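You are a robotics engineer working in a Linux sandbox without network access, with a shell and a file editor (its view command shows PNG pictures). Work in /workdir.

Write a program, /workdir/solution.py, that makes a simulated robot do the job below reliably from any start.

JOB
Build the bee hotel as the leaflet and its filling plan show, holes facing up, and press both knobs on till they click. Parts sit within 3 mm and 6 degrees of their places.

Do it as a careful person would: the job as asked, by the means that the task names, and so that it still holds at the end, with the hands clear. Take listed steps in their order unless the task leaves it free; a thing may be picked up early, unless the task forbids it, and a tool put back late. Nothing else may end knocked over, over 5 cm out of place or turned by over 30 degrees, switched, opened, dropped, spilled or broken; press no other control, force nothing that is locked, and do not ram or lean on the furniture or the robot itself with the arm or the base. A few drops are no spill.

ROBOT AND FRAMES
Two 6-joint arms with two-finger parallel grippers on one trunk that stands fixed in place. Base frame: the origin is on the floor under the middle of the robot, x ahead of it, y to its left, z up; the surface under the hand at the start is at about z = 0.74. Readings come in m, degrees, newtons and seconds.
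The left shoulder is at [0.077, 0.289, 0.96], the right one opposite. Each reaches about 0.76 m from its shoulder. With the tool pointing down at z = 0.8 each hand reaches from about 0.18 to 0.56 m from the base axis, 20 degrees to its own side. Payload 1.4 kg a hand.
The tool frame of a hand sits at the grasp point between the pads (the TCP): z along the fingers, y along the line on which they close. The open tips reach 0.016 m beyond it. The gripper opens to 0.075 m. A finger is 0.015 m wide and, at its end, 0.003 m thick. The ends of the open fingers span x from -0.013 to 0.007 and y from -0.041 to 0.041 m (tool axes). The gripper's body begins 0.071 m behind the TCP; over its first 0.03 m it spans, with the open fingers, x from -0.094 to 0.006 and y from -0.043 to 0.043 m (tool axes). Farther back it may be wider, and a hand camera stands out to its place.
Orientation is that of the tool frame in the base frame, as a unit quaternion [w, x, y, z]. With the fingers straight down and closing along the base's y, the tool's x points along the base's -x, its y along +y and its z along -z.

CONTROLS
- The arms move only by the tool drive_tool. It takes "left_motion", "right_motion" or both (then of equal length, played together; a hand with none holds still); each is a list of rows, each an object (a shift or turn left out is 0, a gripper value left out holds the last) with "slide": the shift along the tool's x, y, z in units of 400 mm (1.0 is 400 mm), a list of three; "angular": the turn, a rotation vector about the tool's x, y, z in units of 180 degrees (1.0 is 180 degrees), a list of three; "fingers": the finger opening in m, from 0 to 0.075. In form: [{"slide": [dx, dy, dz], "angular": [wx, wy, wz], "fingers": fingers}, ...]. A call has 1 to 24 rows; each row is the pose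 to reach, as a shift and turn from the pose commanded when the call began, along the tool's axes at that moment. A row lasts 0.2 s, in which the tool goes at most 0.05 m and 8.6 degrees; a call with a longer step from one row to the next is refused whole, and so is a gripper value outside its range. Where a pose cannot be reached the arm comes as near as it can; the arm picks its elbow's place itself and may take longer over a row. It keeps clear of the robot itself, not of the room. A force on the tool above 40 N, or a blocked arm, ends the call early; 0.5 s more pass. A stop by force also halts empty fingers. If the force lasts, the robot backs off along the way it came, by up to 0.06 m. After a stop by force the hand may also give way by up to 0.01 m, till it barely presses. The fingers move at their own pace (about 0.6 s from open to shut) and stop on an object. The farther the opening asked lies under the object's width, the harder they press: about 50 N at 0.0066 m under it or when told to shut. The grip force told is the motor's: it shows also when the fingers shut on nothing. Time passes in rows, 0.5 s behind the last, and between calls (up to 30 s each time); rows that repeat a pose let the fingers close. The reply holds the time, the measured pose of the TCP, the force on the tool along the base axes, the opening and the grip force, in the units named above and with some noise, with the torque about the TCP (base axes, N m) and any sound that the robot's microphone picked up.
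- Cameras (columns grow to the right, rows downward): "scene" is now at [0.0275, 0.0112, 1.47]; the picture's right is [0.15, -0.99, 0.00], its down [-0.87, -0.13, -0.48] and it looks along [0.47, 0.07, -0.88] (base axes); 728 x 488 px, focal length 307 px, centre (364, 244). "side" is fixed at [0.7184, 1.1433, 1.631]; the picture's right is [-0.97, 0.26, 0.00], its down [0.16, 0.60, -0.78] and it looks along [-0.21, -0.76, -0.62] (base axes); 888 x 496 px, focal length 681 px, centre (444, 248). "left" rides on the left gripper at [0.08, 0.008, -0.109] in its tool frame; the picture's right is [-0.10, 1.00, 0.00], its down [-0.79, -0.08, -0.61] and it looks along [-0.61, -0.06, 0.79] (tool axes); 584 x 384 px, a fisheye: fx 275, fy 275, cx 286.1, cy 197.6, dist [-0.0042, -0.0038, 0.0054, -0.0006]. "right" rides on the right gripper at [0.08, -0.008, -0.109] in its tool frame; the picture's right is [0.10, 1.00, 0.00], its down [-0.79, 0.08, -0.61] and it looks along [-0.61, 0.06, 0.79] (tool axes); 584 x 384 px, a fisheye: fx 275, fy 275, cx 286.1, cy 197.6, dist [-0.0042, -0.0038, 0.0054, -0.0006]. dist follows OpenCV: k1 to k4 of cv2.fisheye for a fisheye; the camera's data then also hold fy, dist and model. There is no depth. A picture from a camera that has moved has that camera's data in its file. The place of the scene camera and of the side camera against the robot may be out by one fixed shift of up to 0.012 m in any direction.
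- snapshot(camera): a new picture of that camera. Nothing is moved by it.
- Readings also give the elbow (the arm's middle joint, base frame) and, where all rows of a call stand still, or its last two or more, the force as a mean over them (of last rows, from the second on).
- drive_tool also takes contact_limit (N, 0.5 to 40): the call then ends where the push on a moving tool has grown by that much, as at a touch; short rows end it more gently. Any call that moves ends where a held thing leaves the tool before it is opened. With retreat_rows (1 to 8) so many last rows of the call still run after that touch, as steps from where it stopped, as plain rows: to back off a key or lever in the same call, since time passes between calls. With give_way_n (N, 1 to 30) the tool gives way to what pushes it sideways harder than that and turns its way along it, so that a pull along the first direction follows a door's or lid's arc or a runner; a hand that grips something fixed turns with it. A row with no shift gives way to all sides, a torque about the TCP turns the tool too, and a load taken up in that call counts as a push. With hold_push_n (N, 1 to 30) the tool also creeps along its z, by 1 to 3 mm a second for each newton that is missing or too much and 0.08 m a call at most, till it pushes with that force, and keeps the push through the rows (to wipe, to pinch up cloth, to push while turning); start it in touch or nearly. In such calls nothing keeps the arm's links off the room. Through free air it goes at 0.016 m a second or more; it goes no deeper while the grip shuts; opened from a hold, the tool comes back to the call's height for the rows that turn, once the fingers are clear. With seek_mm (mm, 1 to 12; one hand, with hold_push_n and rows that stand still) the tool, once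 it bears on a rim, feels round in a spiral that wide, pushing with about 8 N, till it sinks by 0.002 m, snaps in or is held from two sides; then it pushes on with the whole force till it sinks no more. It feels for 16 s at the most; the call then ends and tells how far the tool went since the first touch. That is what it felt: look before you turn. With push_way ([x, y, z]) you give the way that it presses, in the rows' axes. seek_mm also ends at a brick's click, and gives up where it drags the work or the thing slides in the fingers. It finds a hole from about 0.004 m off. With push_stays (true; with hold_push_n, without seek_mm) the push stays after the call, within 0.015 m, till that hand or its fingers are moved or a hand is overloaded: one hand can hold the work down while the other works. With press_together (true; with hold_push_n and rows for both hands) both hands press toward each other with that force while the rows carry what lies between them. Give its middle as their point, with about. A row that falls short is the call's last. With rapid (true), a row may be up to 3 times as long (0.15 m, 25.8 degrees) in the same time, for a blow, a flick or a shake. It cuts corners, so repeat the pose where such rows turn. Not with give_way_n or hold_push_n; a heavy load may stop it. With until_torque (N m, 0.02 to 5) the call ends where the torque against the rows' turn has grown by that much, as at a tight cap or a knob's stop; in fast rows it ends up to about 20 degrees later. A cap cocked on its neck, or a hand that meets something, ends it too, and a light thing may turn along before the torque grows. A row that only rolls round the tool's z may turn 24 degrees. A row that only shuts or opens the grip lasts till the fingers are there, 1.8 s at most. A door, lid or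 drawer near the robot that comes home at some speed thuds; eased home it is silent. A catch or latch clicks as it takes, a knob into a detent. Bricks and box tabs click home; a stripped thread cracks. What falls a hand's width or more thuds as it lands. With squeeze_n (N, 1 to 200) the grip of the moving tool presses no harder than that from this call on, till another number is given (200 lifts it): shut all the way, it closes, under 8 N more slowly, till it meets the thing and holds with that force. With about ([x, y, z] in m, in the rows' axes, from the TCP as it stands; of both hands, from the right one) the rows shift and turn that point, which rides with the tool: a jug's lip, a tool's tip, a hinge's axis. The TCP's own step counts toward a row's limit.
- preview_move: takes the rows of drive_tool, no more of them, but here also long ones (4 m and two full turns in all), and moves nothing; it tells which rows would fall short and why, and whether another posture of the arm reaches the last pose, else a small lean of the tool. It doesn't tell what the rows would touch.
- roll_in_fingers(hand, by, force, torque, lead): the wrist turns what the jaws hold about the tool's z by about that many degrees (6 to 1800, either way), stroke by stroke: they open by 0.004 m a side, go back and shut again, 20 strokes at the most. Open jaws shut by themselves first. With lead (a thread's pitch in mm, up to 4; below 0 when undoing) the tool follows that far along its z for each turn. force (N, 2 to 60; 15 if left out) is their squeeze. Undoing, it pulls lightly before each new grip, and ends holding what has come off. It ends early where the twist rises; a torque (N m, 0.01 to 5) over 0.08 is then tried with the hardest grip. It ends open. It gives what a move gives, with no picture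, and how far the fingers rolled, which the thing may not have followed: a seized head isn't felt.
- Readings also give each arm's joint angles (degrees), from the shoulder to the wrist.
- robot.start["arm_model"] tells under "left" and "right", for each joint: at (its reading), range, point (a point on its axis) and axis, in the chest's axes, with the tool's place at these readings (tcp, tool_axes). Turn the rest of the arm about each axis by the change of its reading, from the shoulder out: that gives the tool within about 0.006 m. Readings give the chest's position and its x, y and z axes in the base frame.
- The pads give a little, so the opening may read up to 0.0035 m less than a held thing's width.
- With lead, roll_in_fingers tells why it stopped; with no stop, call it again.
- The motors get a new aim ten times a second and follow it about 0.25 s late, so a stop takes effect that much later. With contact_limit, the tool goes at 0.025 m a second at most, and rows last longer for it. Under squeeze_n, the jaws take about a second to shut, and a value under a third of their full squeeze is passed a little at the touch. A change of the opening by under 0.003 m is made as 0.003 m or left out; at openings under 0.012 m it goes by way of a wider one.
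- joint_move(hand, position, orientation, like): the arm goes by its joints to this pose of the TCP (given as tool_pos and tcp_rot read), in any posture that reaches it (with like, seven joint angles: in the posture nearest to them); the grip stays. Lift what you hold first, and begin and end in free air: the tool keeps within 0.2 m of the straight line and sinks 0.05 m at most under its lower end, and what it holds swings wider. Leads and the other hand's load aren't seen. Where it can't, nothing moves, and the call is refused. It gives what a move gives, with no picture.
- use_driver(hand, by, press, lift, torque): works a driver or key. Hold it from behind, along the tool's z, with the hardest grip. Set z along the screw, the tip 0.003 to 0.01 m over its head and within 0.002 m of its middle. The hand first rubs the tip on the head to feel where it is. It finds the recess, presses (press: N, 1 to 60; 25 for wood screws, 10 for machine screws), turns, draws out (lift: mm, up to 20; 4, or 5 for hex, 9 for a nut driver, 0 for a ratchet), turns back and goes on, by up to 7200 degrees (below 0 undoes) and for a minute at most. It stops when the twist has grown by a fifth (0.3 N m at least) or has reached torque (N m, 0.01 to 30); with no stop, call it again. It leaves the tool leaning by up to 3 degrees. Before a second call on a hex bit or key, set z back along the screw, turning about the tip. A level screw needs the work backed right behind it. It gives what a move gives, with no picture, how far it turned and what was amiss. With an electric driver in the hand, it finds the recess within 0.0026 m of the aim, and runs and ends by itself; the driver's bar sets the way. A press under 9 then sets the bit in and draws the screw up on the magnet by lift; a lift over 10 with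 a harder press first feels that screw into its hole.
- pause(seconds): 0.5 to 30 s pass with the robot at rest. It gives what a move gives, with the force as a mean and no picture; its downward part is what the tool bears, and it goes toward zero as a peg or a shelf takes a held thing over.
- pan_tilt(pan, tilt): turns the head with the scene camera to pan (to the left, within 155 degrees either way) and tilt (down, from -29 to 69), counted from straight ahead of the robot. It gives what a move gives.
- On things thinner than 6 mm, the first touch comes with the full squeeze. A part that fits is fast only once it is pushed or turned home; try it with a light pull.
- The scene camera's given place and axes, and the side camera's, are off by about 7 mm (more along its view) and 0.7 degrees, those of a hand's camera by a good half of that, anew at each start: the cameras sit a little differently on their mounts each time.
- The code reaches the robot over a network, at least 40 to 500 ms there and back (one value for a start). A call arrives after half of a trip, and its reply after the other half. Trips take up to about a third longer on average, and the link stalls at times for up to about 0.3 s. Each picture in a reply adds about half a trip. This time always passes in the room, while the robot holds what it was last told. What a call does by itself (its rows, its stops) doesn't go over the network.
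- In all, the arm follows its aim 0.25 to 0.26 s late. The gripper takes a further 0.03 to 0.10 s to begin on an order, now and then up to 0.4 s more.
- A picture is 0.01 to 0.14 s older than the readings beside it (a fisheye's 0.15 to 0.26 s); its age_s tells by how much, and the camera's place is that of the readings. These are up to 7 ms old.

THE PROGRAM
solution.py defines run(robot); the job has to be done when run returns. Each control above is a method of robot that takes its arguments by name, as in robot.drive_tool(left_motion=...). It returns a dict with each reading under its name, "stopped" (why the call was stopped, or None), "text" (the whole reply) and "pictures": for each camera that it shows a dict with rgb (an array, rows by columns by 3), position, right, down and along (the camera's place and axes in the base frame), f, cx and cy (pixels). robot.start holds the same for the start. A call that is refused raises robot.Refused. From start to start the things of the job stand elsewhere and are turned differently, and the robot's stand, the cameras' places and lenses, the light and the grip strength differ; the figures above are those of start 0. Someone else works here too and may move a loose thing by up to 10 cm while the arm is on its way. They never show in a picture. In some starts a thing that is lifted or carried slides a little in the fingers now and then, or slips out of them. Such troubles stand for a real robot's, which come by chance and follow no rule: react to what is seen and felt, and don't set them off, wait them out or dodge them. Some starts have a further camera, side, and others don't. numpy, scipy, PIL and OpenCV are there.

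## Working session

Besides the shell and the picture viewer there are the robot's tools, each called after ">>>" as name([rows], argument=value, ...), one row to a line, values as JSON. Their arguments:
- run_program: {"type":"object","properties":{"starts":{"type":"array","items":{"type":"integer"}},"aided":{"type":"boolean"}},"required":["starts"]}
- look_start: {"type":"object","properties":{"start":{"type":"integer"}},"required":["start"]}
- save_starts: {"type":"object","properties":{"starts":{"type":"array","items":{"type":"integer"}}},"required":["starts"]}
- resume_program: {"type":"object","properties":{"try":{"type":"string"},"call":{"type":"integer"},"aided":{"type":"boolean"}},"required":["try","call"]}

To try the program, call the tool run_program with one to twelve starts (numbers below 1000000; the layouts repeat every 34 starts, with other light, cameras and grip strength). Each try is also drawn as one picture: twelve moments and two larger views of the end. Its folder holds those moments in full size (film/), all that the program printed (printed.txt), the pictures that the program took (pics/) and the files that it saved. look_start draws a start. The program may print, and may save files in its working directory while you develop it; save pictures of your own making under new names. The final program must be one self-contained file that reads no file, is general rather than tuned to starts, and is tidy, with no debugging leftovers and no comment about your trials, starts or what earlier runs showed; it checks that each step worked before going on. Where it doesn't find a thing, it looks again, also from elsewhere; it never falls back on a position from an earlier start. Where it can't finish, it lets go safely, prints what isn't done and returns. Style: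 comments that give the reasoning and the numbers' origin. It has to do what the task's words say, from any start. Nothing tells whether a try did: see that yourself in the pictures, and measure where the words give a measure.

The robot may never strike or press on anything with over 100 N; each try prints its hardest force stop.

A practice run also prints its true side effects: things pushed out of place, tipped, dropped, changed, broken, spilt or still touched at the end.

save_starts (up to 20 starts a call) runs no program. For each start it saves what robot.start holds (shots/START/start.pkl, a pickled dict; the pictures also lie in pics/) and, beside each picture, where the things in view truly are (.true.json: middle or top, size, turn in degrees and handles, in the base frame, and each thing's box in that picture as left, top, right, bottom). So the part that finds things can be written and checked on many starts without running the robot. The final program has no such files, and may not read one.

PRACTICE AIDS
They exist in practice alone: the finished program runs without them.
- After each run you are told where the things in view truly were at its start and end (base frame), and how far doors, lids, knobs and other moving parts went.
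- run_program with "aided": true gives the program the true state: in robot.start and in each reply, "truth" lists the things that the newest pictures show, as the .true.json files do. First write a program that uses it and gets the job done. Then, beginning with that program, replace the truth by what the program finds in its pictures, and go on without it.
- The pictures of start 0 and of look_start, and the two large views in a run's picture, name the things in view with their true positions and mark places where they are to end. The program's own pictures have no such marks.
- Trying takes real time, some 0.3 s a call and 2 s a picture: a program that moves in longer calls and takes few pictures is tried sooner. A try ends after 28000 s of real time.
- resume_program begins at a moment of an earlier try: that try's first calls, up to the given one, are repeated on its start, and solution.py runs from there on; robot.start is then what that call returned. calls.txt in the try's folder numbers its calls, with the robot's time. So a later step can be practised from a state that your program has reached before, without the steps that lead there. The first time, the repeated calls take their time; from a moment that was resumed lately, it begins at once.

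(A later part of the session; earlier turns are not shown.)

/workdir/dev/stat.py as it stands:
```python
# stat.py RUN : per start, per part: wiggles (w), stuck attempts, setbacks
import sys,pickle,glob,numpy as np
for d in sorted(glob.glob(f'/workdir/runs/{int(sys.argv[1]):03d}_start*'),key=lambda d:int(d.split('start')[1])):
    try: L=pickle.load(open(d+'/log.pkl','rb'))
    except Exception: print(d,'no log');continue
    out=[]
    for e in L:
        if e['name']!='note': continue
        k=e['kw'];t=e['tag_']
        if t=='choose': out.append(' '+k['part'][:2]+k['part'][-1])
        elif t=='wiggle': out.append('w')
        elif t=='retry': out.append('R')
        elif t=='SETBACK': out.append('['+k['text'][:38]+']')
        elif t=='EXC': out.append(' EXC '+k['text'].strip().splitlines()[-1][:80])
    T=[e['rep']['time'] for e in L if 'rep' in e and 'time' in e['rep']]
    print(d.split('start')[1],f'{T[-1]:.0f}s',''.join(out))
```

>>> run_program(starts=[115,95,111,93,91,104,102,103,105,106,107,108])

```text
start 115: the program ran to its end; ended at 436 s after 135 calls; force stops 0; side effects: none; picture: runs/019_start115/film.png
truly, at the start (base frame, m): long divider middle [0.191, -0.205, 0.776], turned -100.0 degrees; short divider middle [0.276, -0.22, 0.776], turned -100.0 degrees; long divider middle [0.234, -0.212, 0.776], turned -100.0 degrees; short divider middle [0.318, -0.228, 0.776], turned -100.0 degrees; drilled block middle [0.4, -0.151, 0.782], turned -1.0 degrees; clay block middle [0.603, 0.304, 0.782], turned 98.0 degrees; drilled block middle [0.49, -0.368, 0.782], turned 42.0 degrees; reed bundle middle [0.527, -0.292, 0.782], turned 90.0 degrees; drilled log middle [0.401, -0.294, 0.783], turned -16.0 degrees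; reed bundle middle [0.355, -0.412, 0.782], turned -156.0 degrees; drilled log middle [0.544, 0.439, 0.783], turned -176.0 degrees; reed bundle middle [0.524, -0.206, 0.782], turned 34.0 degrees; drilled block middle [0.43, 0.595, 0.782], turned 7.0 degrees; bird guard middle [0.317, 0.302, 0.754], turned -89.0 degrees; red knob middle [0.243, 0.503, 0.751], turned -116.0 degrees; red knob middle [0.388, 0.472, 0.751], turned 132.0 degrees
truly, at the end (base frame, m): long divider middle [0.194, -0.205, 0.776], turned -100.0 degrees; short divider middle [0.277, -0.223, 0.776], turned -100.0 degrees; long divider middle [0.331, 0.051, 0.778], turned -90.0 degrees; short divider middle [0.321, -0.228, 0.776], turned -100.0 degrees; drilled block middle [0.4, -0.151, 0.782], turned -1.0 degrees; clay block middle [0.603, 0.304, 0.782], turned 98.0 degrees; drilled block middle [0.49, -0.368, 0.782], turned 42.0 degrees; reed bundle middle [0.527, -0.292, 0.782], turned 90.0 degrees; drilled log middle [0.401, -0.294, 0.783], turned -16.0 degrees; reed bundle middle [0.355, -0.412, 0.782], turned -156.0 degrees; drilled log middle [0.544, 0.439, 0.783], turned -176.0 degrees; reed bundle middle [0.524, -0.206, 0.782], turned 34.0 degrees; drilled block middle [0.43, 0.595, 0.782], turned 7.0 degrees; bird guard middle [0.317, 0.302, 0.754], turned -89.0 degrees; red knob middle [0.243, 0.503, 0.751], turned -116.0 degrees; red knob middle [0.388, 0.472, 0.751], turned 132.0 degrees
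long dividers: the right arm's move was cut short (out of reach)
long dividers: the right arm's move was cut short (out of reach)
long dividers: the left arm's move was cut short (out of reach)
long dividers: the left arm's move was cut short (out of reach)
long dividers: the left arm's move was cut short (out of reach)
long dividers: the left arm's move was cut short (out of reach)
long dividers: the left arm's move was cut short (out of reach)
Not done: long dividers, short dividers, clay and drilled blocks, logs, reed bundles, bird guard, knobs

start 95: the program ran to its end; ended at 1332 s after 425 calls; force stops 0; side effects: none; picture: runs/019_start95/film.png
truly, at the start (base frame, m): long divider middle [0.204, -0.222, 0.776], turned -94.0 degrees; short divider middle [0.289, -0.228, 0.776], turned -94.0 degrees; long divider middle [0.247, -0.225, 0.776], turned -94.0 degrees; short divider middle [0.332, -0.231, 0.776], turned -94.0 degrees; drilled block middle [0.388, -0.397, 0.782], turned -65.0 degrees; clay block middle [0.47, 0.332, 0.782], turned 147.0 degrees; drilled block middle [0.294, -0.36, 0.782], turned -101.0 degrees; reed bundle middle [0.415, -0.148, 0.782], turned -31.0 degrees; drilled log middle [0.202, 0.018, 0.783], turned -46.0 degrees; reed bundle middle [0.417, -0.29, 0.782], turned -67.0 degrees; drilled log middle [0.43, 0.562, 0.783], turned 178.0 degrees; reed bundle middle [0.511, -0.203, 0.782], turned -171.0 degrees; drilled block middle [0.481, 0.454, 0.782], turned -85.0 degrees; bird guard middle [0.293, 0.318, 0.754], turned -94.0 degrees; red knob middle [0.206, 0.493, 0.751], turned 76.0 degrees; red knob middle [0.409, 0.502, 0.751], turned 130.0 degrees
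truly, at the end (base frame, m): long divider middle [0.39, 0.05, 0.778], turned -90.0 degrees; short divider middle [0.36, 0.078, 0.778], turned 179.0 degrees; long divider middle [0.331, 0.05, 0.778], turned -90.0 degrees; short divider middle [0.361, 0.02, 0.778], turned 180.0 degrees; drilled block middle [0.418, -0.008, 0.79], turned 0.0 degrees; clay block middle [0.301, 0.051, 0.79], turned -1.0 degrees; drilled block middle [0.302, -0.009, 0.79], turned 90.0 degrees; reed bundle middle [0.419, 0.05, 0.79], turned -144.0 degrees; drilled log middle [0.361, 0.049, 0.79], turned -49.0 degrees; reed bundle middle [0.361, 0.106, 0.79], turned 59.0 degrees; drilled log middle [0.417, 0.109, 0.791], turned 140.0 degrees; reed bundle middle [0.362, -0.008, 0.79], turned -146.0 degrees; drilled block middle [0.302, 0.108, 0.79], turned 180.0 degrees; bird guard middle [0.361, 0.051, 0.859], turned 90.0 degrees; red knob middle [0.36, 0.156, 0.869], turned -35.0 degrees; red knob middle [0.36, -0.056, 0.869], turned 3.0 degrees
The bee hotel is built and both knobs have clicked.

start 111: the program ran to its end; ended at 1273 s after 428 calls; force stops 0; side effects: none; picture: runs/019_start111/film.png
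truly, at the start (base frame, m): long divider middle [0.205, -0.397, 0.776], turned -75.0 degrees; short divider middle [0.289, -0.375, 0.776], turned -75.0 degrees; long divider middle [0.247, -0.386, 0.776], turned -75.0 degrees; short divider middle [0.33, -0.364, 0.776], turned -75.0 degrees; drilled block middle [0.543, -0.38, 0.782], turned -99.0 degrees; clay block middle [0.212, -0.133, 0.782], turned -55.0 degrees; drilled block middle [0.396, -0.536, 0.782], turned -123.0 degrees; reed bundle middle [0.319, -0.561, 0.782], turned -144.0 degrees; drilled log middle [0.189, -0.239, 0.783], turned 77.0 degrees; reed bundle middle [0.44, -0.412, 0.782], turned -162.0 degrees; drilled log middle [0.439, 0.083, 0.783], turned 41.0 degrees; reed bundle middle [0.421, -0.299, 0.782], turned -99.0 degrees; drilled block middle [0.53, 0.276, 0.782], turned -20.0 degrees; bird guard middle [0.268, 0.201, 0.754], turned -97.0 degrees; red knob middle [0.521, 0.112, 0.751], turned 69.0 degrees; red knob middle [0.37, 0.371, 0.751], turned -168.0 degrees
truly, at the end (base frame, m): long divider middle [0.389, -0.1, 0.778], turned 90.0 degrees; short divider middle [0.36, -0.071, 0.778], turned 0.0 degrees; long divider middle [0.331, -0.099, 0.778], turned 90.0 degrees; short divider middle [0.359, -0.129, 0.778], turned 0.0 degrees; drilled block middle [0.302, -0.159, 0.79], turned 0.0 degrees; clay block middle [0.301, -0.1, 0.79], turned -90.0 degrees; drilled block middle [0.419, -0.159, 0.79], turned 90.0 degrees; reed bundle middle [0.362, -0.158, 0.79], turned -80.0 degrees; drilled log middle [0.418, -0.041, 0.791], turned 14.0 degrees; reed bundle middle [0.418, -0.099, 0.79], turned -159.0 degrees; drilled log middle [0.361, -0.099, 0.79], turned 137.0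 degrees; reed bundle middle [0.36, -0.041, 0.79], turned 1.0 degrees; drilled block middle [0.301, -0.041, 0.79], turned 0.0 degrees; bird guard middle [0.361, -0.099, 0.859], turned -90.0 degrees; red knob middle [0.36, 0.006, 0.869], turned 28.0 degrees; red knob middle [0.36, -0.206, 0.869], turned -169.0 degrees
The bee hotel is built and both knobs have clicked.

start 93: the program ran to its end; ended at 1374 s after 440 calls; force stops 0; side effects: none; picture: runs/019_start93/film.png
truly, at the start (base frame, m): long divider middle [0.206, -0.29, 0.776], turned -90.0 degrees; short divider middle [0.292, -0.29, 0.776], turned -90.0 degrees; long divider middle [0.249, -0.29, 0.776], turned -90.0 degrees; short divider middle [0.335, -0.29, 0.776], turned -90.0 degrees; drilled block middle [0.396, -0.339, 0.782], turned 10.0 degrees; clay block middle [0.496, 0.179, 0.782], turned -145.0 degrees; drilled block middle [0.214, -0.045, 0.782], turned 75.0 degrees; reed bundle middle [0.487, -0.298, 0.782], turned -140.0 degrees; drilled log middle [0.217, -0.131, 0.783], turned 147.0 degrees; reed bundle middle [0.422, -0.193, 0.782], turned 97.0 degrees; drilled log middle [0.535, 0.345, 0.783], turned -125.0 degrees; reed bundle middle [0.507, -0.188, 0.782], turned -114.0 degrees; drilled block middle [0.454, 0.293, 0.782], turned 172.0 degrees; bird guard middle [0.285, 0.284, 0.754], turned -70.0 degrees; red knob middle [0.471, 0.391, 0.751], turned -90.0 degrees; red knob middle [0.207, 0.5, 0.751], turned 143.0 degrees
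truly, at the end (base frame, m): long divider middle [0.389, 0.0, 0.778], turned 90.0 degrees; short divider middle [0.36, 0.028, 0.778], turned -180.0 degrees; long divider middle [0.331, 0.0, 0.778], turned -90.0 degrees; short divider middle [0.36, -0.029, 0.778], turned -180.0 degrees; drilled block middle [0.303, 0.057, 0.79], turned 90.0 degrees; clay block middle [0.302, -0.001, 0.79], turned 90.0 degrees; drilled block middle [0.303, -0.059, 0.79], turned -180.0 degrees; reed bundle middle [0.418, 0.0, 0.79], turned -16.0 degrees; drilled log middle [0.359, -0.001, 0.79], turned 150.0 degrees; reed bundle middle [0.36, 0.058, 0.79], turned -130.0 degrees; drilled log middle [0.416, 0.057, 0.791], turned 171.0 degrees; reed bundle middle [0.361, -0.059, 0.79], turned -106.0 degrees; drilled block middle [0.418, -0.058, 0.79], turned 0.0 degrees; bird guard middle [0.36, -0.001, 0.859], turned -90.0 degrees; red knob middle [0.36, -0.106, 0.869], turned -85.0 degrees; red knob middle [0.36, 0.106, 0.869], turned -33.0 degrees
The bee hotel is built and both knobs have clicked.

start 91: the program ran to its end; ended at 1574 s after 515 calls; force stops 0; side effects: none; picture: runs/019_start91/film.png
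truly, at the start (base frame, m): long divider middle [0.317, -0.386, 0.776], turned -97.0 degrees; short divider middle [0.403, -0.397, 0.776], turned -97.0 degrees; long divider middle [0.36, -0.391, 0.776], turned -97.0 degrees; short divider middle [0.445, -0.402, 0.776], turned -97.0 degrees; drilled block middle [0.51, -0.407, 0.782], turned -90.0 degrees; clay block middle [0.605, 0.205, 0.782], turned 11.0 degrees; drilled block middle [0.432, -0.258, 0.782], turned -99.0 degrees; reed bundle middle [0.543, -0.531, 0.782], turned 127.0 degrees; drilled log middle [0.316, -0.238, 0.783], turned 138.0 degrees; reed bundle middle [0.619, -0.441, 0.782], turned 20.0 degrees; drilled log middle [0.521, 0.32, 0.783], turned -4.0 degrees; reed bundle middle [0.442, -0.573, 0.782], turned -119.0 degrees; drilled block middle [0.729, 0.263, 0.782], turned 31.0 degrees; bird guard middle [0.368, 0.184, 0.754], turned -85.0 degrees; red knob middle [0.446, 0.365, 0.751], turned -92.0 degrees; red knob middle [0.697, 0.137, 0.751], turned 14.0 degrees
truly, at the end (base frame, m): long divider middle [0.49, -0.099, 0.778], turned 89.0 degrees; short divider middle [0.462, -0.069, 0.778], turned -1.0 degrees; long divider middle [0.432, -0.098, 0.778], turned -91.0 degrees; short divider middle [0.46, -0.128, 0.778], turned 179.0 degrees; drilled block middle [0.402, -0.156, 0.79], turned -91.0 degrees; clay block middle [0.404, -0.096, 0.79], turned -91.0 degrees; drilled block middle [0.518, -0.158, 0.79], turned 179.0 degrees; reed bundle middle [0.519, -0.099, 0.79], turned 127.0 degrees; drilled log middle [0.462, -0.098, 0.79], turned 57.0 degrees; reed bundle middle [0.461, -0.158, 0.79], turned -4.0 degrees; drilled log middle [0.518, -0.042, 0.791], turned -97.0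 degrees; reed bundle middle [0.461, -0.04, 0.79], turned 25.0 degrees; drilled block middle [0.404, -0.04, 0.79], turned -91.0 degrees; bird guard middle [0.462, -0.099, 0.859], turned -91.0 degrees; red knob middle [0.462, 0.007, 0.869], turned -104.0 degrees; red knob middle [0.46, -0.205, 0.869], turned 60.0 degrees
knobs: the right arm's move was cut short (row 7 steps farther than a row can)
knobs: the fingers missed knob 2
The bee hotel is built and both knobs have clicked.

start 104: the program ran to its end; ended at 1532 s after 427 calls; force stops 0; side effects: none; picture: runs/019_start104/film.png
truly, at the start (base frame, m): long divider middle [0.204, -0.471, 0.776], turned -90.0 degrees; short divider middle [0.29, -0.471, 0.776], turned -90.0 degrees; long divider middle [0.247, -0.471, 0.776], turned -90.0 degrees; short divider middle [0.333, -0.471, 0.776], turned -90.0 degrees; drilled block middle [0.411, -0.562, 0.782], turned -5.0 degrees; clay block middle [0.442, 0.013, 0.782], turned 5.0 degrees; drilled block middle [0.38, -0.625, 0.782], turned -89.0 degrees; reed bundle middle [0.484, -0.536, 0.782], turned -163.0 degrees; drilled log middle [0.431, -0.316, 0.783], turned -82.0 degrees; reed bundle middle [0.465, -0.409, 0.782], turned 145.0 degrees; drilled log middle [0.353, 0.299, 0.783], turned 34.0 degrees; reed bundle middle [0.527, -0.319, 0.782], turned -144.0 degrees; drilled block middle [0.551, 0.186, 0.782], turned -174.0 degrees; bird guard middle [0.284, 0.128, 0.754], turned -90.0 degrees; red knob middle [0.582, 0.257, 0.751], turned 141.0 degrees; red knob middle [0.223, 0.368, 0.751], turned 53.0 degrees
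truly, at the end (base frame, m): long divider middle [0.389, -0.15, 0.778], turned 90.0 degrees; short divider middle [0.359, -0.12, 0.778], turned 0.0 degrees; long divider middle [0.331, -0.15, 0.778], turned 90.0 degrees; short divider middle [0.36, -0.178, 0.778], turned 1.0 degrees; drilled block middle [0.418, -0.209, 0.79], turned 180.0 degrees; clay block middle [0.303, -0.151, 0.79], turned 0.0 degrees; drilled block middle [0.33, -0.209, 0.83], turned 87.0 degrees; reed bundle middle [0.484, -0.536, 0.782], turned -163.0 degrees; drilled log middle [0.431, -0.316, 0.783], turned -82.0 degrees; reed bundle middle [0.465, -0.409, 0.782], turned 145.0 degrees; drilled log middle [0.353, 0.299, 0.783], turned 34.0 degrees; reed bundle middle [0.527, -0.319, 0.782], turned -144.0 degrees; drilled block middle [0.477, 0.192, 0.762], turned 93.0 degrees; bird guard middle [0.284, 0.128, 0.754], turned -90.0 degrees; red knob middle [0.582, 0.257, 0.751], turned 141.0 degrees; red knob middle [0.223, 0.368, 0.751], turned 53.0 degrees
long dividers: long 1 does not go in
long dividers: long 1 does not go in
clay and drilled blocks: the left arm's move was cut short (stopped in row 8 (left hand): the held thing left the tool)
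clay and drilled blocks: the right arm's move was cut short (stopped in row 9 (right hand): the held thing left the tool)
clay and drilled blocks: block 1 is not where it was
clay and drilled blocks: block 3 is not where it was
clay and drilled blocks: block 1 is not where it was
clay and drilled blocks: the fingers missed block 3
clay and drilled blocks: the fingers missed block 3
Not done: clay and drilled blocks, logs, reed bundles, bird guard, knobs

start 102: the program ran to its end; ended at 1494 s after 468 calls; force stops 0; side effects: none; picture: runs/019_start102/film.png
truly, at the start (base frame, m): long divider middle [0.337, -0.184, 0.776], turned -97.0 degrees; short divider middle [0.422, -0.195, 0.776], turned -97.0 degrees; long divider middle [0.379, -0.19, 0.776], turned -97.0 degrees; short divider middle [0.465, -0.201, 0.776], turned -97.0 degrees; drilled block middle [0.592, -0.358, 0.782], turned 135.0 degrees; clay block middle [0.533, 0.27, 0.782], turned -15.0 degrees; drilled block middle [0.298, -0.368, 0.782], turned 44.0 degrees; reed bundle middle [0.487, -0.397, 0.782], turned 177.0 degrees; drilled log middle [0.267, -0.095, 0.783], turned 101.0 degrees; reed bundle middle [0.54, -0.222, 0.782], turned -109.0 degrees; drilled log middle [0.392, 0.527, 0.783], turned 60.0 degrees; reed bundle middle [0.271, 0.012, 0.782], turned -3.0 degrees; drilled block middle [0.554, 0.378, 0.782], turned 103.0 degrees; bird guard middle [0.372, 0.339, 0.754], turned -94.0 degrees; red knob middle [0.472, 0.537, 0.751], turned 63.0 degrees; red knob middle [0.244, 0.335, 0.751], turned 92.0 degrees
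truly, at the end (base frame, m): long divider middle [0.438, 0.05, 0.778], turned -90.0 degrees; short divider middle [0.41, 0.078, 0.778], turned -179.0 degrees; long divider middle [0.38, 0.05, 0.778], turned -90.0 degrees; short divider middle [0.41, 0.021, 0.778], turned -180.0 degrees; drilled block middle [0.352, 0.107, 0.79], turned -90.0 degrees; clay block middle [0.352, 0.049, 0.79], turned -89.0 degrees; drilled block middle [0.352, -0.008, 0.79], turned 90.0 degrees; reed bundle middle [0.41, 0.107, 0.79], turned -98.0 degrees; drilled log middle [0.408, 0.049, 0.79], turned -119.0 degrees; reed bundle middle [0.409, -0.007, 0.79], turned 5.0 degrees; drilled log middle [0.466, 0.108, 0.791], turned -56.0 degrees; reed bundle middle [0.467, 0.05, 0.79], turned -129.0 degrees; drilled block middle [0.468, -0.007, 0.79], turned 90.0 degrees; bird guard middle [0.41, 0.05, 0.859], turned 90.0 degrees; red knob middle [0.41, -0.056, 0.869], turned -139.0 degrees; red knob middle [0.41, 0.156, 0.869], turned -70.0 degrees
The bee hotel is built and both knobs have clicked.

start 103: the program ran to its end; ended at 1339 s after 453 calls; force stops 0; side effects: none; picture: runs/019_start103/film.png
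truly, at the start (base frame, m): long divider middle [0.269, -0.308, 0.776], turned -91.0 degrees; short divider middle [0.355, -0.309, 0.776], turned -91.0 degrees; long divider middle [0.312, -0.309, 0.776], turned -91.0 degrees; short divider middle [0.398, -0.31, 0.776], turned -91.0 degrees; drilled block middle [0.459, -0.395, 0.782], turned -94.0 degrees; clay block middle [0.528, 0.144, 0.782], turned -167.0 degrees; drilled block middle [0.284, -0.454, 0.782], turned 148.0 degrees; reed bundle middle [0.379, -0.441, 0.782], turned 81.0 degrees; drilled log middle [0.531, -0.228, 0.783], turned 73.0 degrees; reed bundle middle [0.527, -0.432, 0.782], turned 102.0 degrees; drilled log middle [0.563, 0.343, 0.783], turned -137.0 degrees; reed bundle middle [0.516, -0.302, 0.782], turned -76.0 degrees; drilled block middle [0.38, 0.48, 0.782], turned -143.0 degrees; bird guard middle [0.369, 0.217, 0.754], turned -90.0 degrees; red knob middle [0.51, 0.27, 0.751], turned 100.0 degrees; red knob middle [0.271, 0.4, 0.751], turned 170.0 degrees
truly, at the end (base frame, m): long divider middle [0.439, -0.05, 0.778], turned -90.0 degrees; short divider middle [0.41, -0.02, 0.778], turned 180.0 degrees; long divider middle [0.381, -0.05, 0.778], turned 90.0 degrees; short divider middle [0.41, -0.08, 0.778], turned 179.0 degrees; drilled block middle [0.468, -0.109, 0.79], turned -90.0 degrees; clay block middle [0.353, -0.049, 0.79], turned 90.0 degrees; drilled block middle [0.352, -0.109, 0.79], turned 0.0 degrees; reed bundle middle [0.469, -0.049, 0.79], turned -137.0 degrees; drilled log middle [0.41, -0.049, 0.79], turned 23.0 degrees; reed bundle middle [0.411, -0.109, 0.79], turned -147.0 degrees; drilled log middle [0.466, 0.007, 0.791], turned -169.0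 degrees; reed bundle middle [0.411, 0.009, 0.79], turned 46.0 degrees; drilled block middle [0.352, 0.008, 0.79], turned 90.0 degrees; bird guard middle [0.409, -0.05, 0.859], turned -90.0 degrees; red knob middle [0.41, 0.056, 0.869], turned 28.0 degrees; red knob middle [0.41, -0.156, 0.869], turned 141.0 degrees
long dividers: the right arm's move was cut short (stopped in row 9 (right hand): the held thing left the tool)
clay and drilled blocks: block 2 is not where it was
The bee hotel is built and both knobs have clicked.

start 105: the program ran to its end; ended at 1192 s after 360 calls; force stops 0; side effects: none; picture: runs/019_start105/film.png
truly, at the start (base frame, m): long divider middle [0.291, -0.481, 0.776], turned -63.0 degrees; short divider middle [0.368, -0.443, 0.776], turned -63.0 degrees; long divider middle [0.329, -0.462, 0.776], turned -63.0 degrees; short divider middle [0.406, -0.423, 0.776], turned -63.0 degrees; drilled block middle [0.505, -0.453, 0.782], turned 86.0 degrees; clay block middle [0.545, 0.116, 0.782], turned -106.0 degrees; drilled block middle [0.498, -0.375, 0.782], turned 8.0 degrees; reed bundle middle [0.51, -0.538, 0.782], turned -47.0 degrees; drilled log middle [0.569, -0.446, 0.783], turned -101.0 degrees; reed bundle middle [0.483, -0.622, 0.782], turned 69.0 degrees; drilled log middle [0.668, 0.112, 0.783], turned 1.0 degrees; reed bundle middle [0.259, -0.273, 0.782], turned -92.0 degrees; drilled block middle [0.693, 0.265, 0.782], turned -60.0 degrees; bird guard middle [0.351, 0.149, 0.754], turned 90.0 degrees; red knob middle [0.393, 0.335, 0.751], turned -169.0 degrees; red knob middle [0.305, 0.338, 0.751], turned -59.0 degrees
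truly, at the end (base frame, m): long divider middle [0.438, -0.151, 0.778], turned 90.0 degrees; short divider middle [0.41, -0.122, 0.778], turned -2.0 degrees; long divider middle [0.382, -0.149, 0.778], turned 90.0 degrees; short divider middle [0.41, -0.178, 0.778], turned 0.0 degrees; drilled block middle [0.468, -0.209, 0.79], turned 180.0 degrees; clay block middle [0.354, -0.149, 0.79], turned 180.0 degrees; drilled block middle [0.351, -0.091, 0.79], turned 90.0 degrees; reed bundle middle [0.51, -0.538, 0.782], turned -47.0 degrees; drilled log middle [0.581, -0.373, 0.762], turned 171.0 degrees; reed bundle middle [0.483, -0.622, 0.782], turned 69.0 degrees; drilled log middle [0.466, -0.092, 0.791], turned -3.0 degrees; reed bundle middle [0.259, -0.273, 0.782], turned -92.0 degrees; drilled block middle [0.351, -0.209, 0.79], turned -91.0 degrees; bird guard middle [0.351, 0.149, 0.754], turned 90.0 degrees; red knob middle [0.393, 0.335, 0.751], turned -169.0 degrees; red knob middle [0.305, 0.338, 0.751], turned -59.0 degrees
clay and drilled blocks: block 1 is not where it was
logs: the right arm's move was cut short (stopped in row 11 (right hand): the held thing left the tool)
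logs: log 1 is not where it was
logs: log 1 is not where it was
logs: log 1 is not where it was
logs: log 1 is not where it was
logs: log 1 is not where it was
logs: log 1 is not where it was
Not done: logs, reed bundles, bird guard, knobs

start 106: the program ran to its end; ended at 1356 s after 448 calls; force stops 0; side effects: none; picture: runs/019_start106/film.png
truly, at the start (base frame, m): long divider middle [0.278, -0.296, 0.776], turned -104.0 degrees; short divider middle [0.361, -0.317, 0.776], turned -104.0 degrees; long divider middle [0.319, -0.306, 0.776], turned -104.0 degrees; short divider middle [0.403, -0.327, 0.776], turned -104.0 degrees; drilled block middle [0.583, -0.384, 0.782], turned -158.0 degrees; clay block middle [0.497, 0.255, 0.782], turned 110.0 degrees; drilled block middle [0.492, -0.305, 0.782], turned -100.0 degrees; reed bundle middle [0.364, -0.473, 0.782], turned 156.0 degrees; drilled log middle [0.266, -0.024, 0.783], turned -100.0 degrees; reed bundle middle [0.48, -0.159, 0.782], turned -88.0 degrees; drilled log middle [0.376, 0.445, 0.783], turned 113.0 degrees; reed bundle middle [0.575, -0.186, 0.782], turned 84.0 degrees; drilled block middle [0.644, 0.336, 0.782], turned -72.0 degrees; bird guard middle [0.33, 0.255, 0.754], turned -92.0 degrees; red knob middle [0.5, 0.438, 0.751], turned -24.0 degrees; red knob middle [0.242, 0.454, 0.751], turned 160.0 degrees
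truly, at the end (base frame, m): long divider middle [0.439, 0.0, 0.778], turned -90.0 degrees; short divider middle [0.41, 0.028, 0.778], turned -180.0 degrees; long divider middle [0.381, -0.001, 0.778], turned -90.0 degrees; short divider middle [0.411, -0.029, 0.778], turned -179.0 degrees; drilled block middle [0.352, 0.057, 0.79], turned -90.0 degrees; clay block middle [0.351, -0.001, 0.79], turned 0.0 degrees; drilled block middle [0.352, -0.058, 0.79], turned 0.0 degrees; reed bundle middle [0.469, 0.0, 0.79], turned -58.0 degrees; drilled log middle [0.409, 0.0, 0.79], turned 40.0 degrees; reed bundle middle [0.41, 0.057, 0.79], turned -84.0 degrees; drilled log middle [0.467, 0.057, 0.791], turned 88.0 degrees; reed bundle middle [0.41, -0.057, 0.79], turned 89.0 degrees; drilled block middle [0.468, -0.056, 0.79], turned -179.0 degrees; bird guard middle [0.41, 0.0, 0.859], turned -90.0 degrees; red knob middle [0.41, 0.106, 0.869], turned -54.0 degrees; red knob middle [0.41, -0.106, 0.869], turned -40.0 degrees
clay and drilled blocks: block 2 is not where it was
The bee hotel is built and both knobs have clicked.

start 107: the program ran to its end; ended at 1403 s after 448 calls; force stops 0; side effects: none; picture: runs/019_start107/film.png
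truly, at the start (base frame, m): long divider middle [0.287, -0.17, 0.776], turned -84.0 degrees; short divider middle [0.373, -0.161, 0.776], turned -84.0 degrees; long divider middle [0.33, -0.165, 0.776], turned -84.0 degrees; short divider middle [0.415, -0.157, 0.776], turned -84.0 degrees; drilled block middle [0.517, -0.28, 0.782], turned 6.0 degrees; clay block middle [0.618, 0.36, 0.782], turned 166.0 degrees; drilled block middle [0.502, -0.198, 0.782], turned -87.0 degrees; reed bundle middle [0.431, -0.364, 0.782], turned 108.0 degrees; drilled log middle [0.62, -0.243, 0.783], turned -163.0 degrees; reed bundle middle [0.631, -0.17, 0.782], turned -18.0 degrees; drilled log middle [0.631, 0.568, 0.783], turned -17.0 degrees; reed bundle middle [0.493, -0.1, 0.782], turned -69.0 degrees; drilled block middle [0.422, 0.556, 0.782], turned 142.0 degrees; bird guard middle [0.363, 0.364, 0.754], turned -84.0 degrees; red knob middle [0.526, 0.347, 0.751], turned -55.0 degrees; red knob middle [0.327, 0.602, 0.751], turned -2.0 degrees
truly, at the end (base frame, m): long divider middle [0.49, 0.1, 0.778], turned -90.0 degrees; short divider middle [0.46, 0.13, 0.778], turned -1.0 degrees; long divider middle [0.43, 0.1, 0.778], turned -90.0 degrees; short divider middle [0.46, 0.072, 0.778], turned -180.0 degrees; drilled block middle [0.402, 0.042, 0.79], turned -180.0 degrees; clay block middle [0.402, 0.1, 0.79], turned 91.0 degrees; drilled block middle [0.518, 0.042, 0.79], turned -90.0 degrees; reed bundle middle [0.518, 0.1, 0.79], turned 148.0 degrees; drilled log middle [0.46, 0.1, 0.79], turned 145.0 degrees; reed bundle middle [0.46, 0.044, 0.79], turned -14.0 degrees; drilled log middle [0.519, 0.158, 0.791], turned -76.0 degrees; reed bundle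 middle [0.46, 0.158, 0.79], turned 18.0 degrees; drilled block middle [0.402, 0.159, 0.79], turned 0.0 degrees; bird guard middle [0.459, 0.1, 0.859], turned 90.0 degrees; red knob middle [0.46, 0.206, 0.869], turned 107.0 degrees; red knob middle [0.46, -0.006, 0.869], turned -8.0 degrees
The bee hotel is built and both knobs have clicked.

start 108: the program ran to its end; ended at 895 s after 260 calls; force stops 0; side effects: none; picture: runs/019_start108/film.png
truly, at the start (base frame, m): long divider middle [0.235, -0.2, 0.776], turned -128.0 degrees; short divider middle [0.303, -0.253, 0.776], turned -128.0 degrees; long divider middle [0.269, -0.227, 0.776], turned -128.0 degrees; short divider middle [0.337, -0.279, 0.776], turned -128.0 degrees; drilled block middle [0.456, -0.164, 0.782], turned 32.0 degrees; clay block middle [0.449, 0.256, 0.782], turned -123.0 degrees; drilled block middle [0.436, -0.301, 0.782], turned -168.0 degrees; reed bundle middle [0.456, -0.427, 0.782], turned 179.0 degrees; drilled log middle [0.517, -0.282, 0.783], turned 161.0 degrees; reed bundle middle [0.388, -0.424, 0.782], turned -74.0 degrees; drilled log middle [0.465, 0.53, 0.783], turned 173.0 degrees; reed bundle middle [0.202, 0.041, 0.782], turned -9.0 degrees; drilled block middle [0.567, 0.497, 0.782], turned -50.0 degrees; bird guard middle [0.306, 0.319, 0.754], turned -93.0 degrees; red knob middle [0.323, 0.605, 0.751], turned 51.0 degrees; red knob middle [0.515, 0.255, 0.751], turned -104.0 degrees
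truly, at the end (base frame, m): long divider middle [0.332, 0.05, 0.778], turned -90.0 degrees; short divider middle [0.361, 0.079, 0.778], turned -179.0 degrees; long divider middle [0.389, 0.05, 0.778], turned -90.0 degrees; short divider middle [0.36, 0.021, 0.778], turned 180.0 degrees; drilled block middle [0.303, 0.107, 0.79], turned 90.0 degrees; clay block middle [0.301, 0.049, 0.79], turned -90.0 degrees; drilled block middle [0.303, -0.009, 0.79], turned -90.0 degrees; reed bundle middle [0.456, -0.427, 0.782], turned 179.0 degrees; drilled log middle [0.517, -0.282, 0.783], turned 161.0 degrees; reed bundle middle [0.388, -0.424, 0.782], turned -74.0 degrees; drilled log middle [0.465, 0.53, 0.783], turned 173.0 degrees; reed bundle middle [0.202, 0.041, 0.782], turned -9.0 degrees; drilled block middle [0.459, 0.359, 0.762], turned -76.0 degrees; bird guard middle [0.306, 0.319, 0.754], turned -93.0 degrees; red knob middle [0.323, 0.605, 0.751], turned 51.0 degrees; red knob middle [0.515, 0.255, 0.751], turned -104.0 degrees
clay and drilled blocks: the left arm's move was cut short (stopped in row 10 (left hand): the held thing left the tool)
clay and drilled blocks: block 1 is not where it was
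clay and drilled blocks: block 1 is not where it was
clay and drilled blocks: block 1 is not where it was
clay and drilled blocks: block 1 is not where it was
clay and drilled blocks: block 1 is not where it was
clay and drilled blocks: block 1 is not where it was
Not done: clay and drilled blocks, logs, reed bundles, bird guard, knobs
```

```bash
cd /workdir; python3 dev/stat.py 19 | cut -c1-420; python3 dev/show.py 19 115 130 400 fit,at,hover,held,trim | cut -c1-200 | head -0; python3 dev/show.py 19 115 0 85 fit,at,hover,held,trim | cut -c1-200; cat > tmp/slips.py <<'EOF'
import sys,pickle,glob,numpy as np
np.set_printoptions(precision=3,suppress=True,linewidth=200)
for d in sorted(sum((glob.glob(f'/workdir/runs/{int(a):03d}_start*') for a in sys.argv[1:]),[])):
    try: L=pickle.load(open(d+'/log.pkl','rb'))
    except Exception: continue
    call=0;g=None
    for e in L[1:]:
        if e['name']=='note':
            if e['tag_']=='grip': g=(e['kw']['part'],call,last)
            if e['tag_']=='choose': p=e['kw']['pitch']
            continue
        call+=1;r=e.get('rep',{})
        if 'left_width' in r: last=r
        if 'left the tool' in str(r.get('stopped')):
            h='left' if '(left' in r['stopped'] else 'right'
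            print(d[-12:],g[0],'pitch',round(p),'call',call,'+',call-g[1],'dt %.1f'%(r['time']-g[2]['time']),'from',np.array(g[2][h+'_tool_pos']),'at',np.array(r[h+'_tool_pos']),'w',r[h+'_width'],r.get('heard'))
EOF
python3 tmp/slips.py 13 15 16 17 18 19
```

```text
91 1574s  lo2 lo1 sh2 sh1 bl1 bl3 cly bl2 bl2 lo2ww lo1 re2 re1 re3 gud kn1w kn2 kn2[the right arm's move was cut short (ro] kn2[the fingers missed knob 2] kn2
93 1374s  lo2 lo1 sh2w sh1 cly bl1 bl2 bl3 lo1 lo2 re1 re2 re3 gud kn1 kn2w
95 1332s  lo2 lo1 sh2 sh1 cly bl1 bl2 bl3 lo1 lo2 re2 re1 re3 gud kn1 kn2
102 1494s  lo2 lo1ww sh2 sh1 cly bl1 bl2wwR bl3ww lo1 lo2 re2 re3 re1 gud kn1 kn2
103 1339s  lo1 lo2[the right arm's move was cut short (st] lo2 sh1 sh2 cly bl1 bl2[block 2 is not where it was] bl3 bl2 lo1 lo2 re1 re2 re3 gudw kn1w kn2
104 1532s  lo1wwRwwRwwRwwR[long 1 does not go in] lo2 lo1wwRwwRwwRwwR[long 1 does not go in] lo1 sh2 sh1 cly bl1[the left arm's move was cut short (sto] bl2 bl3[the right arm's move was cut short (st] bl1[block 1 is not where it was] bl3[block 3 is not where it was] bl1[block 1 is not where it was] bl3[the fingers missed block 3] bl3[the fingers missed block 3]
105 1192s  lo1 lo2 sh2 sh1w bl2 bl3 cly bl1 bl1[block 1 is not where it was] bl1 lo2[the right arm's move was cut short (st] lo1[log 1 is not where it was] lo2wwRw lo1[log 1 is not where it was] lo1[log 1 is not where it was] lo1[log 1 is not where it was] lo1[log 1 is not where it was] lo1[log 1 is not where it was]
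106 1356s  lo1 lo2 sh1 sh2 cly bl2[block 2 is not where it was] bl3w bl2 bl1 lo1 lo2 re1 re2 re3 gud kn1 kn2w
107 1403s  lo1 lo2 sh1 sh2w bl1 bl3 clyw bl2 lo1 lo2 re1 re2 re3w gud kn1 kn2w
108 895s  lo1 lo2 sh2 sh1 cly bl2 bl3 bl1[the left arm's move was cut short (sto] bl1[block 1 is not where it was] bl1[block 1 is not where it was] bl1[block 1 is not where it was] bl1[block 1 is not where it was] bl1[block 1 is not where it was] bl1[block 1 is not where it was]
111 1273s  lo2 lo1 sh1 sh2 bl1 bl2 bl3 cly lo1 lo2 re1 re2 re3 gud kn1w kn2w
115 436s  lo2 lo1[the right arm's move was cut short (ou] lo1[the right arm's move was cut short (ou] lo1[the left arm's move was cut short (out] lo1[the left arm's move was cut short (out] lo1[the left arm's move was cut short (out] lo1[the left arm's move was cut short (out] lo1[the left arm's move was cut short (out]
19 choose long 2 hand=1 pitch=5.0 take=13.7 leave=13.7 to=house
26 grip long 2 width=11.1 [0.4 1.0 -0.6 0.2 -0.1 0.0]
44 placed long 2 [0.0 0.1 -0.1 -0.3 -0.0 -0.4]
47 draw short 1 pull=[21.7 -3.7 0.0]
54 grip short 1 width=11.1 [0.3 0.1 -0.2 -0.0 -0.1 -0.1]
61 choose long 1 hand=1 pitch=-5.0 take=-1.3 leave=-12.6 to=None
65 SHORT out of reach
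66 SETBACK the right arm's move was cut short (out of reach)
70 choose long 1 hand=1 pitch=5.0 take=-4.0 leave=7.4 to=house
70 approach n=1 margin=-3.7
76 SHORT out of reach
77 SETBACK the right arm's move was cut short (out of reach)
81 choose long 1 hand=0 pitch=24.0 take=-4.4 leave=1.0 to=house
81 approach n=1 margin=-4.1
/013_start48 long 2 pitch 5 call 26 + 1 dt 2.6 from [ 0.333 -0.412  0.8  ] at [ 0.334 -0.411  0.871] w 0.0 None
/013_start48 block 3 pitch 15 call 187 + 1 dt 3.3 from [ 0.403 -0.532  0.819] at [ 0.403 -0.532  0.929] w 0.0 None
019_start103 long 2 pitch 5 call 58 + 1 dt 2.7 from [ 0.311 -0.313  0.802] at [ 0.311 -0.313  0.873] w 0.0 None
019_start104 block 1 pitch 15 call 333 + 1 dt 2.5 from [0.548 0.186 0.827] at [0.548 0.186 0.893] w 0.0 None
019_start104 block 3 pitch 15 call 372 + 5 dt 18.0 from [ 0.38  -0.63   0.821] at [ 0.29  -0.218  0.931] w 0.0 None
019_start105 log 2 pitch 15 call 264 + 1 dt 3.6 from [ 0.57  -0.447  0.825] at [ 0.57  -0.447  0.903] w 0.0 None
019_start108 block 1 pitch 24 call 216 + 2 dt 7.9 from [0.563 0.502 0.828] at [0.568 0.369 0.982] w 0.0 thud
```

```bash
cd /workdir && python3 dev/show.py 19 104 0 75 wiggle | cut -c1-150 | sed 's/force=.*//' | grep -v "^[0-9]* p[0-9]*s" | head -48; python3 dev/show.py 19 104 75 290 wiggle,fit,at,held,trim,retry | cut -c1-150 | head -32;  echo; python3 dev/show.py 19 91 425 492 wiggle,at,trim | grep -v "^[0-9]* p[0-9]*s" | cut -c1-170
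```

```text
11 p2l left:0.90 house:0.86 clay:0.84
16 p3r right:0.99 house:0.90 log2:0.91
19 choose long 1 hand=1 pitch=5.0 take=13.7 leave=13.7 to=house
21 p5r rack:0.83 long1:0.71 reeds2:0.94 block2:0.95
23 p6r rack:0.87 long1:0.87 block3:0.93 reeds1:0.92
25 grip long 1 width=11.2 [0.9 -1.3 0.1 0.1 0.3 -0.2]
29 p7r long1:0.72
29 held long 1 loose=False [-0.0 0.2 -16.2 0.2 -0.3 -0.1]
29 p7r house:0.98
29 hover sides=(1, 1) room=30.0
31 p8r long1:0.65
31 held long 1 loose=False [0.1 0.0 -16.5 0.4 -0.4 0.2]
31 p8r house:0.98
32 trim trim=[-1.5 -0.1 1.5 -2.6 1.7 -0.1]
32 at long 1 [-3.3 -2.6 74.6 -22.0 4.6 1.0] 
38 at long 1 [0.7 -1.6 45.3 -0.3 -0.6 0.1] 
40 at long 1 [-0.9 -2.7 44.7 -0.5 -0.4 -0.2] 
42 at long 1 [-3.9 0.3 43.6 0.4 0.5 -0.2] 
42 retry 
45 p9r long1:0.72
45 held long 1 loose=True [14.2 0.3 -17.9 -0.0 -12.5 -0.1]
45 p9r house:0.99
45 hover sides=(-1, 1) room=23.3
47 p10r long1:0.65
47 held long 1 loose=False [0.1 -0.1 -1.9 0.3 -0.4 0.1]
47 p10r house:0.96
49 trim trim=[-0.4 0.3 4.2 -5.3 3.1 1.3]
49 at long 1 [2.8 -3.6 75.9 -22.1 -4.2 -1.0] 
55 at long 1 [-4.0 0.3 42.2 -0.4 0.1 -0.0] 
56 at long 1 [-3.8 -0.1 40.7 -0.5 0.0 -0.0] 
58 at long 1 [-2.5 0.2 41.7 -0.3 0.3 0.1] 
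60 at long 1 [-0.7 0.1 42.0 -0.5 0.0 0.5] 
60 retry 
63 p11r long1:0.74
63 held long 1 loose=True [18.5 0.6 -16.1 0.4 -15.9 -0.0]
63 p11r house:0.99
63 hover sides=(-1, 1) room=21.7
65 p12r long1:0.64
65 held long 1 loose=False [0.7 0.4 3.0 0.5 -1.0 0.1]
65 p12r house:0.96
67 trim trim=[-0.2 1.8 0.9 -2.4 -0.3 -2.4]
67 at long 1 [3.5 -2.9 75.2 -22.0 -4.4 -0.6] 
73 at long 1 [-3.2 -0.4 46.4 -0.7 0.9 -0.0] 
75 at long 1 [-3.2 -0.4 47.0 -0.3 0.6 -0.1] 
80 hover sides=(-1, 1) room=30.0
94 SETBACK long 1 does not go in
97 hover sides=(1, 1) room=18.2
104 placed long 1 [0.1 -0.2 0.0 -0.0 0.0 0.0]
107 choose long 2 hand=1 pitch=5.0 take=13.7 leave=13.7 to=house
113 grip long 2 width=11.5 [-1.3 -1.7 -1.3 -0.2 -0.2 -0.1]
117 hover sides=(1, 1) room=28.2
131 placed long 2 [-0.5 0.0 -0.4 0.2 -0.4 -0.1]
134 choose long 1 hand=1 pitch=5.0 take=8.3 leave=13.7 to=house
141 grip long 1 width=11.2 [1.5 0.3 0.8 -0.1 0.1 -0.2]
145 hover sides=(1, 1) room=30.0
163 hover sides=(-1, 1) room=30.0
179 hover sides=(1, 1) room=30.0
195 hover sides=(-1, 1) room=30.0
209 SETBACK long 1 does not go in
212 hover sides=(1, 1) room=11.5
219 placed long 1 [0.6 -0.3 0.0 0.0 0.0 0.1]
222 choose long 1 hand=1 pitch=5.0 take=5.2 leave=13.7 to=house
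229 grip long 1 width=11.2 [0.2 -0.1 -3.3 0.0 -0.1 -0.2]
233 hover sides=(1, 1) room=30.0
247 placed long 1 [-0.5 -0.3 -0.4 0.3 -0.2 -0.1]
250 choose short 2 hand=1 pitch=15.0 take=14.0 leave=9.5 to=house
256 grip short 2 width=11.2 [-1.3 -1.3 0.6 -0.0 0.0 -0.0]
260 hover sides=(1, 1) room=30.0
271 placed short 2 [0.0 0.2 0.1 -0.4 0.1 0.0]
274 choose short 1 hand=1 pitch=15.0 take=14.0 leave=9.4 to=house
280 grip short 1 width=11.2 [-1.0 -0.5 -1.0 0.4 0.0 -0.1]
284 hover sides=(1, 1) room=30.0

426 p97l knob1:0.74
426 held knob 1 loose=False [0.2 -0.1 2.1 0.0 -0.0 -0.0]
426 p97l house:0.81
426 hover sides=(1, 1) room=15.6
428 p98l knob1:0.82
428 held knob 1 loose=False [0.1 -0.0 2.2 0.0 -0.0 -0.0]
428 p98l house:0.78
439 HEARD snap
443 p99l house:0.78 knob1:0.90
443 placed knob 1 [0.1 -0.5 0.2 0.1 0.1 0.0]
446 choose knob 2 hand=0 pitch=48.0 take=5.0 leave=-7.1 to=None
449 p101l knob2:1.00
451 p102l knob2:1.00
454 grip knob 2 width=22.9 [0.3 -1.2 1.1 -0.0 -0.0 -0.1]
458 p103l knob2:0.80
458 held knob 2 loose=False [0.1 -0.1 0.4 -0.1 -0.1 0.0]
458 hover sides=(1, 1) room=-0.1
460 p104l knob2:0.96
460 held knob 2 loose=False [0.0 -0.0 0.4 -0.2 -0.2 -0.0]
466 p105l knob2:1.00
466 placed knob 2 [-1.1 -1.0 -0.0 0.0 -0.0 -0.0]
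469 choose knob 2 hand=1 pitch=32.0 take=5.2 leave=9.5 to=house
472 p107r knob2:1.00
473 REFUSED row 7 steps farther than a row can; nothing moved
473 SHORT row 7 steps farther than a row can; nothing moved
474 SETBACK the right arm's move was cut short (row 7 steps farther than a row can)
477 choose knob 2 hand=1 pitch=24.0 take=4.4 leave=13.7 to=house
480 p109r knob2:1.00
482 p110r knob2:0.97
484 grip knob 2 width=0.0 [-6.7 3.9 -15.3 -0.3 -0.6 -0.2]
485 SETBACK the fingers missed knob 2
489 choose knob 2 hand=1 pitch=32.0 take=3.2 leave=9.5 to=house
492 p112r knob2:1.00
```

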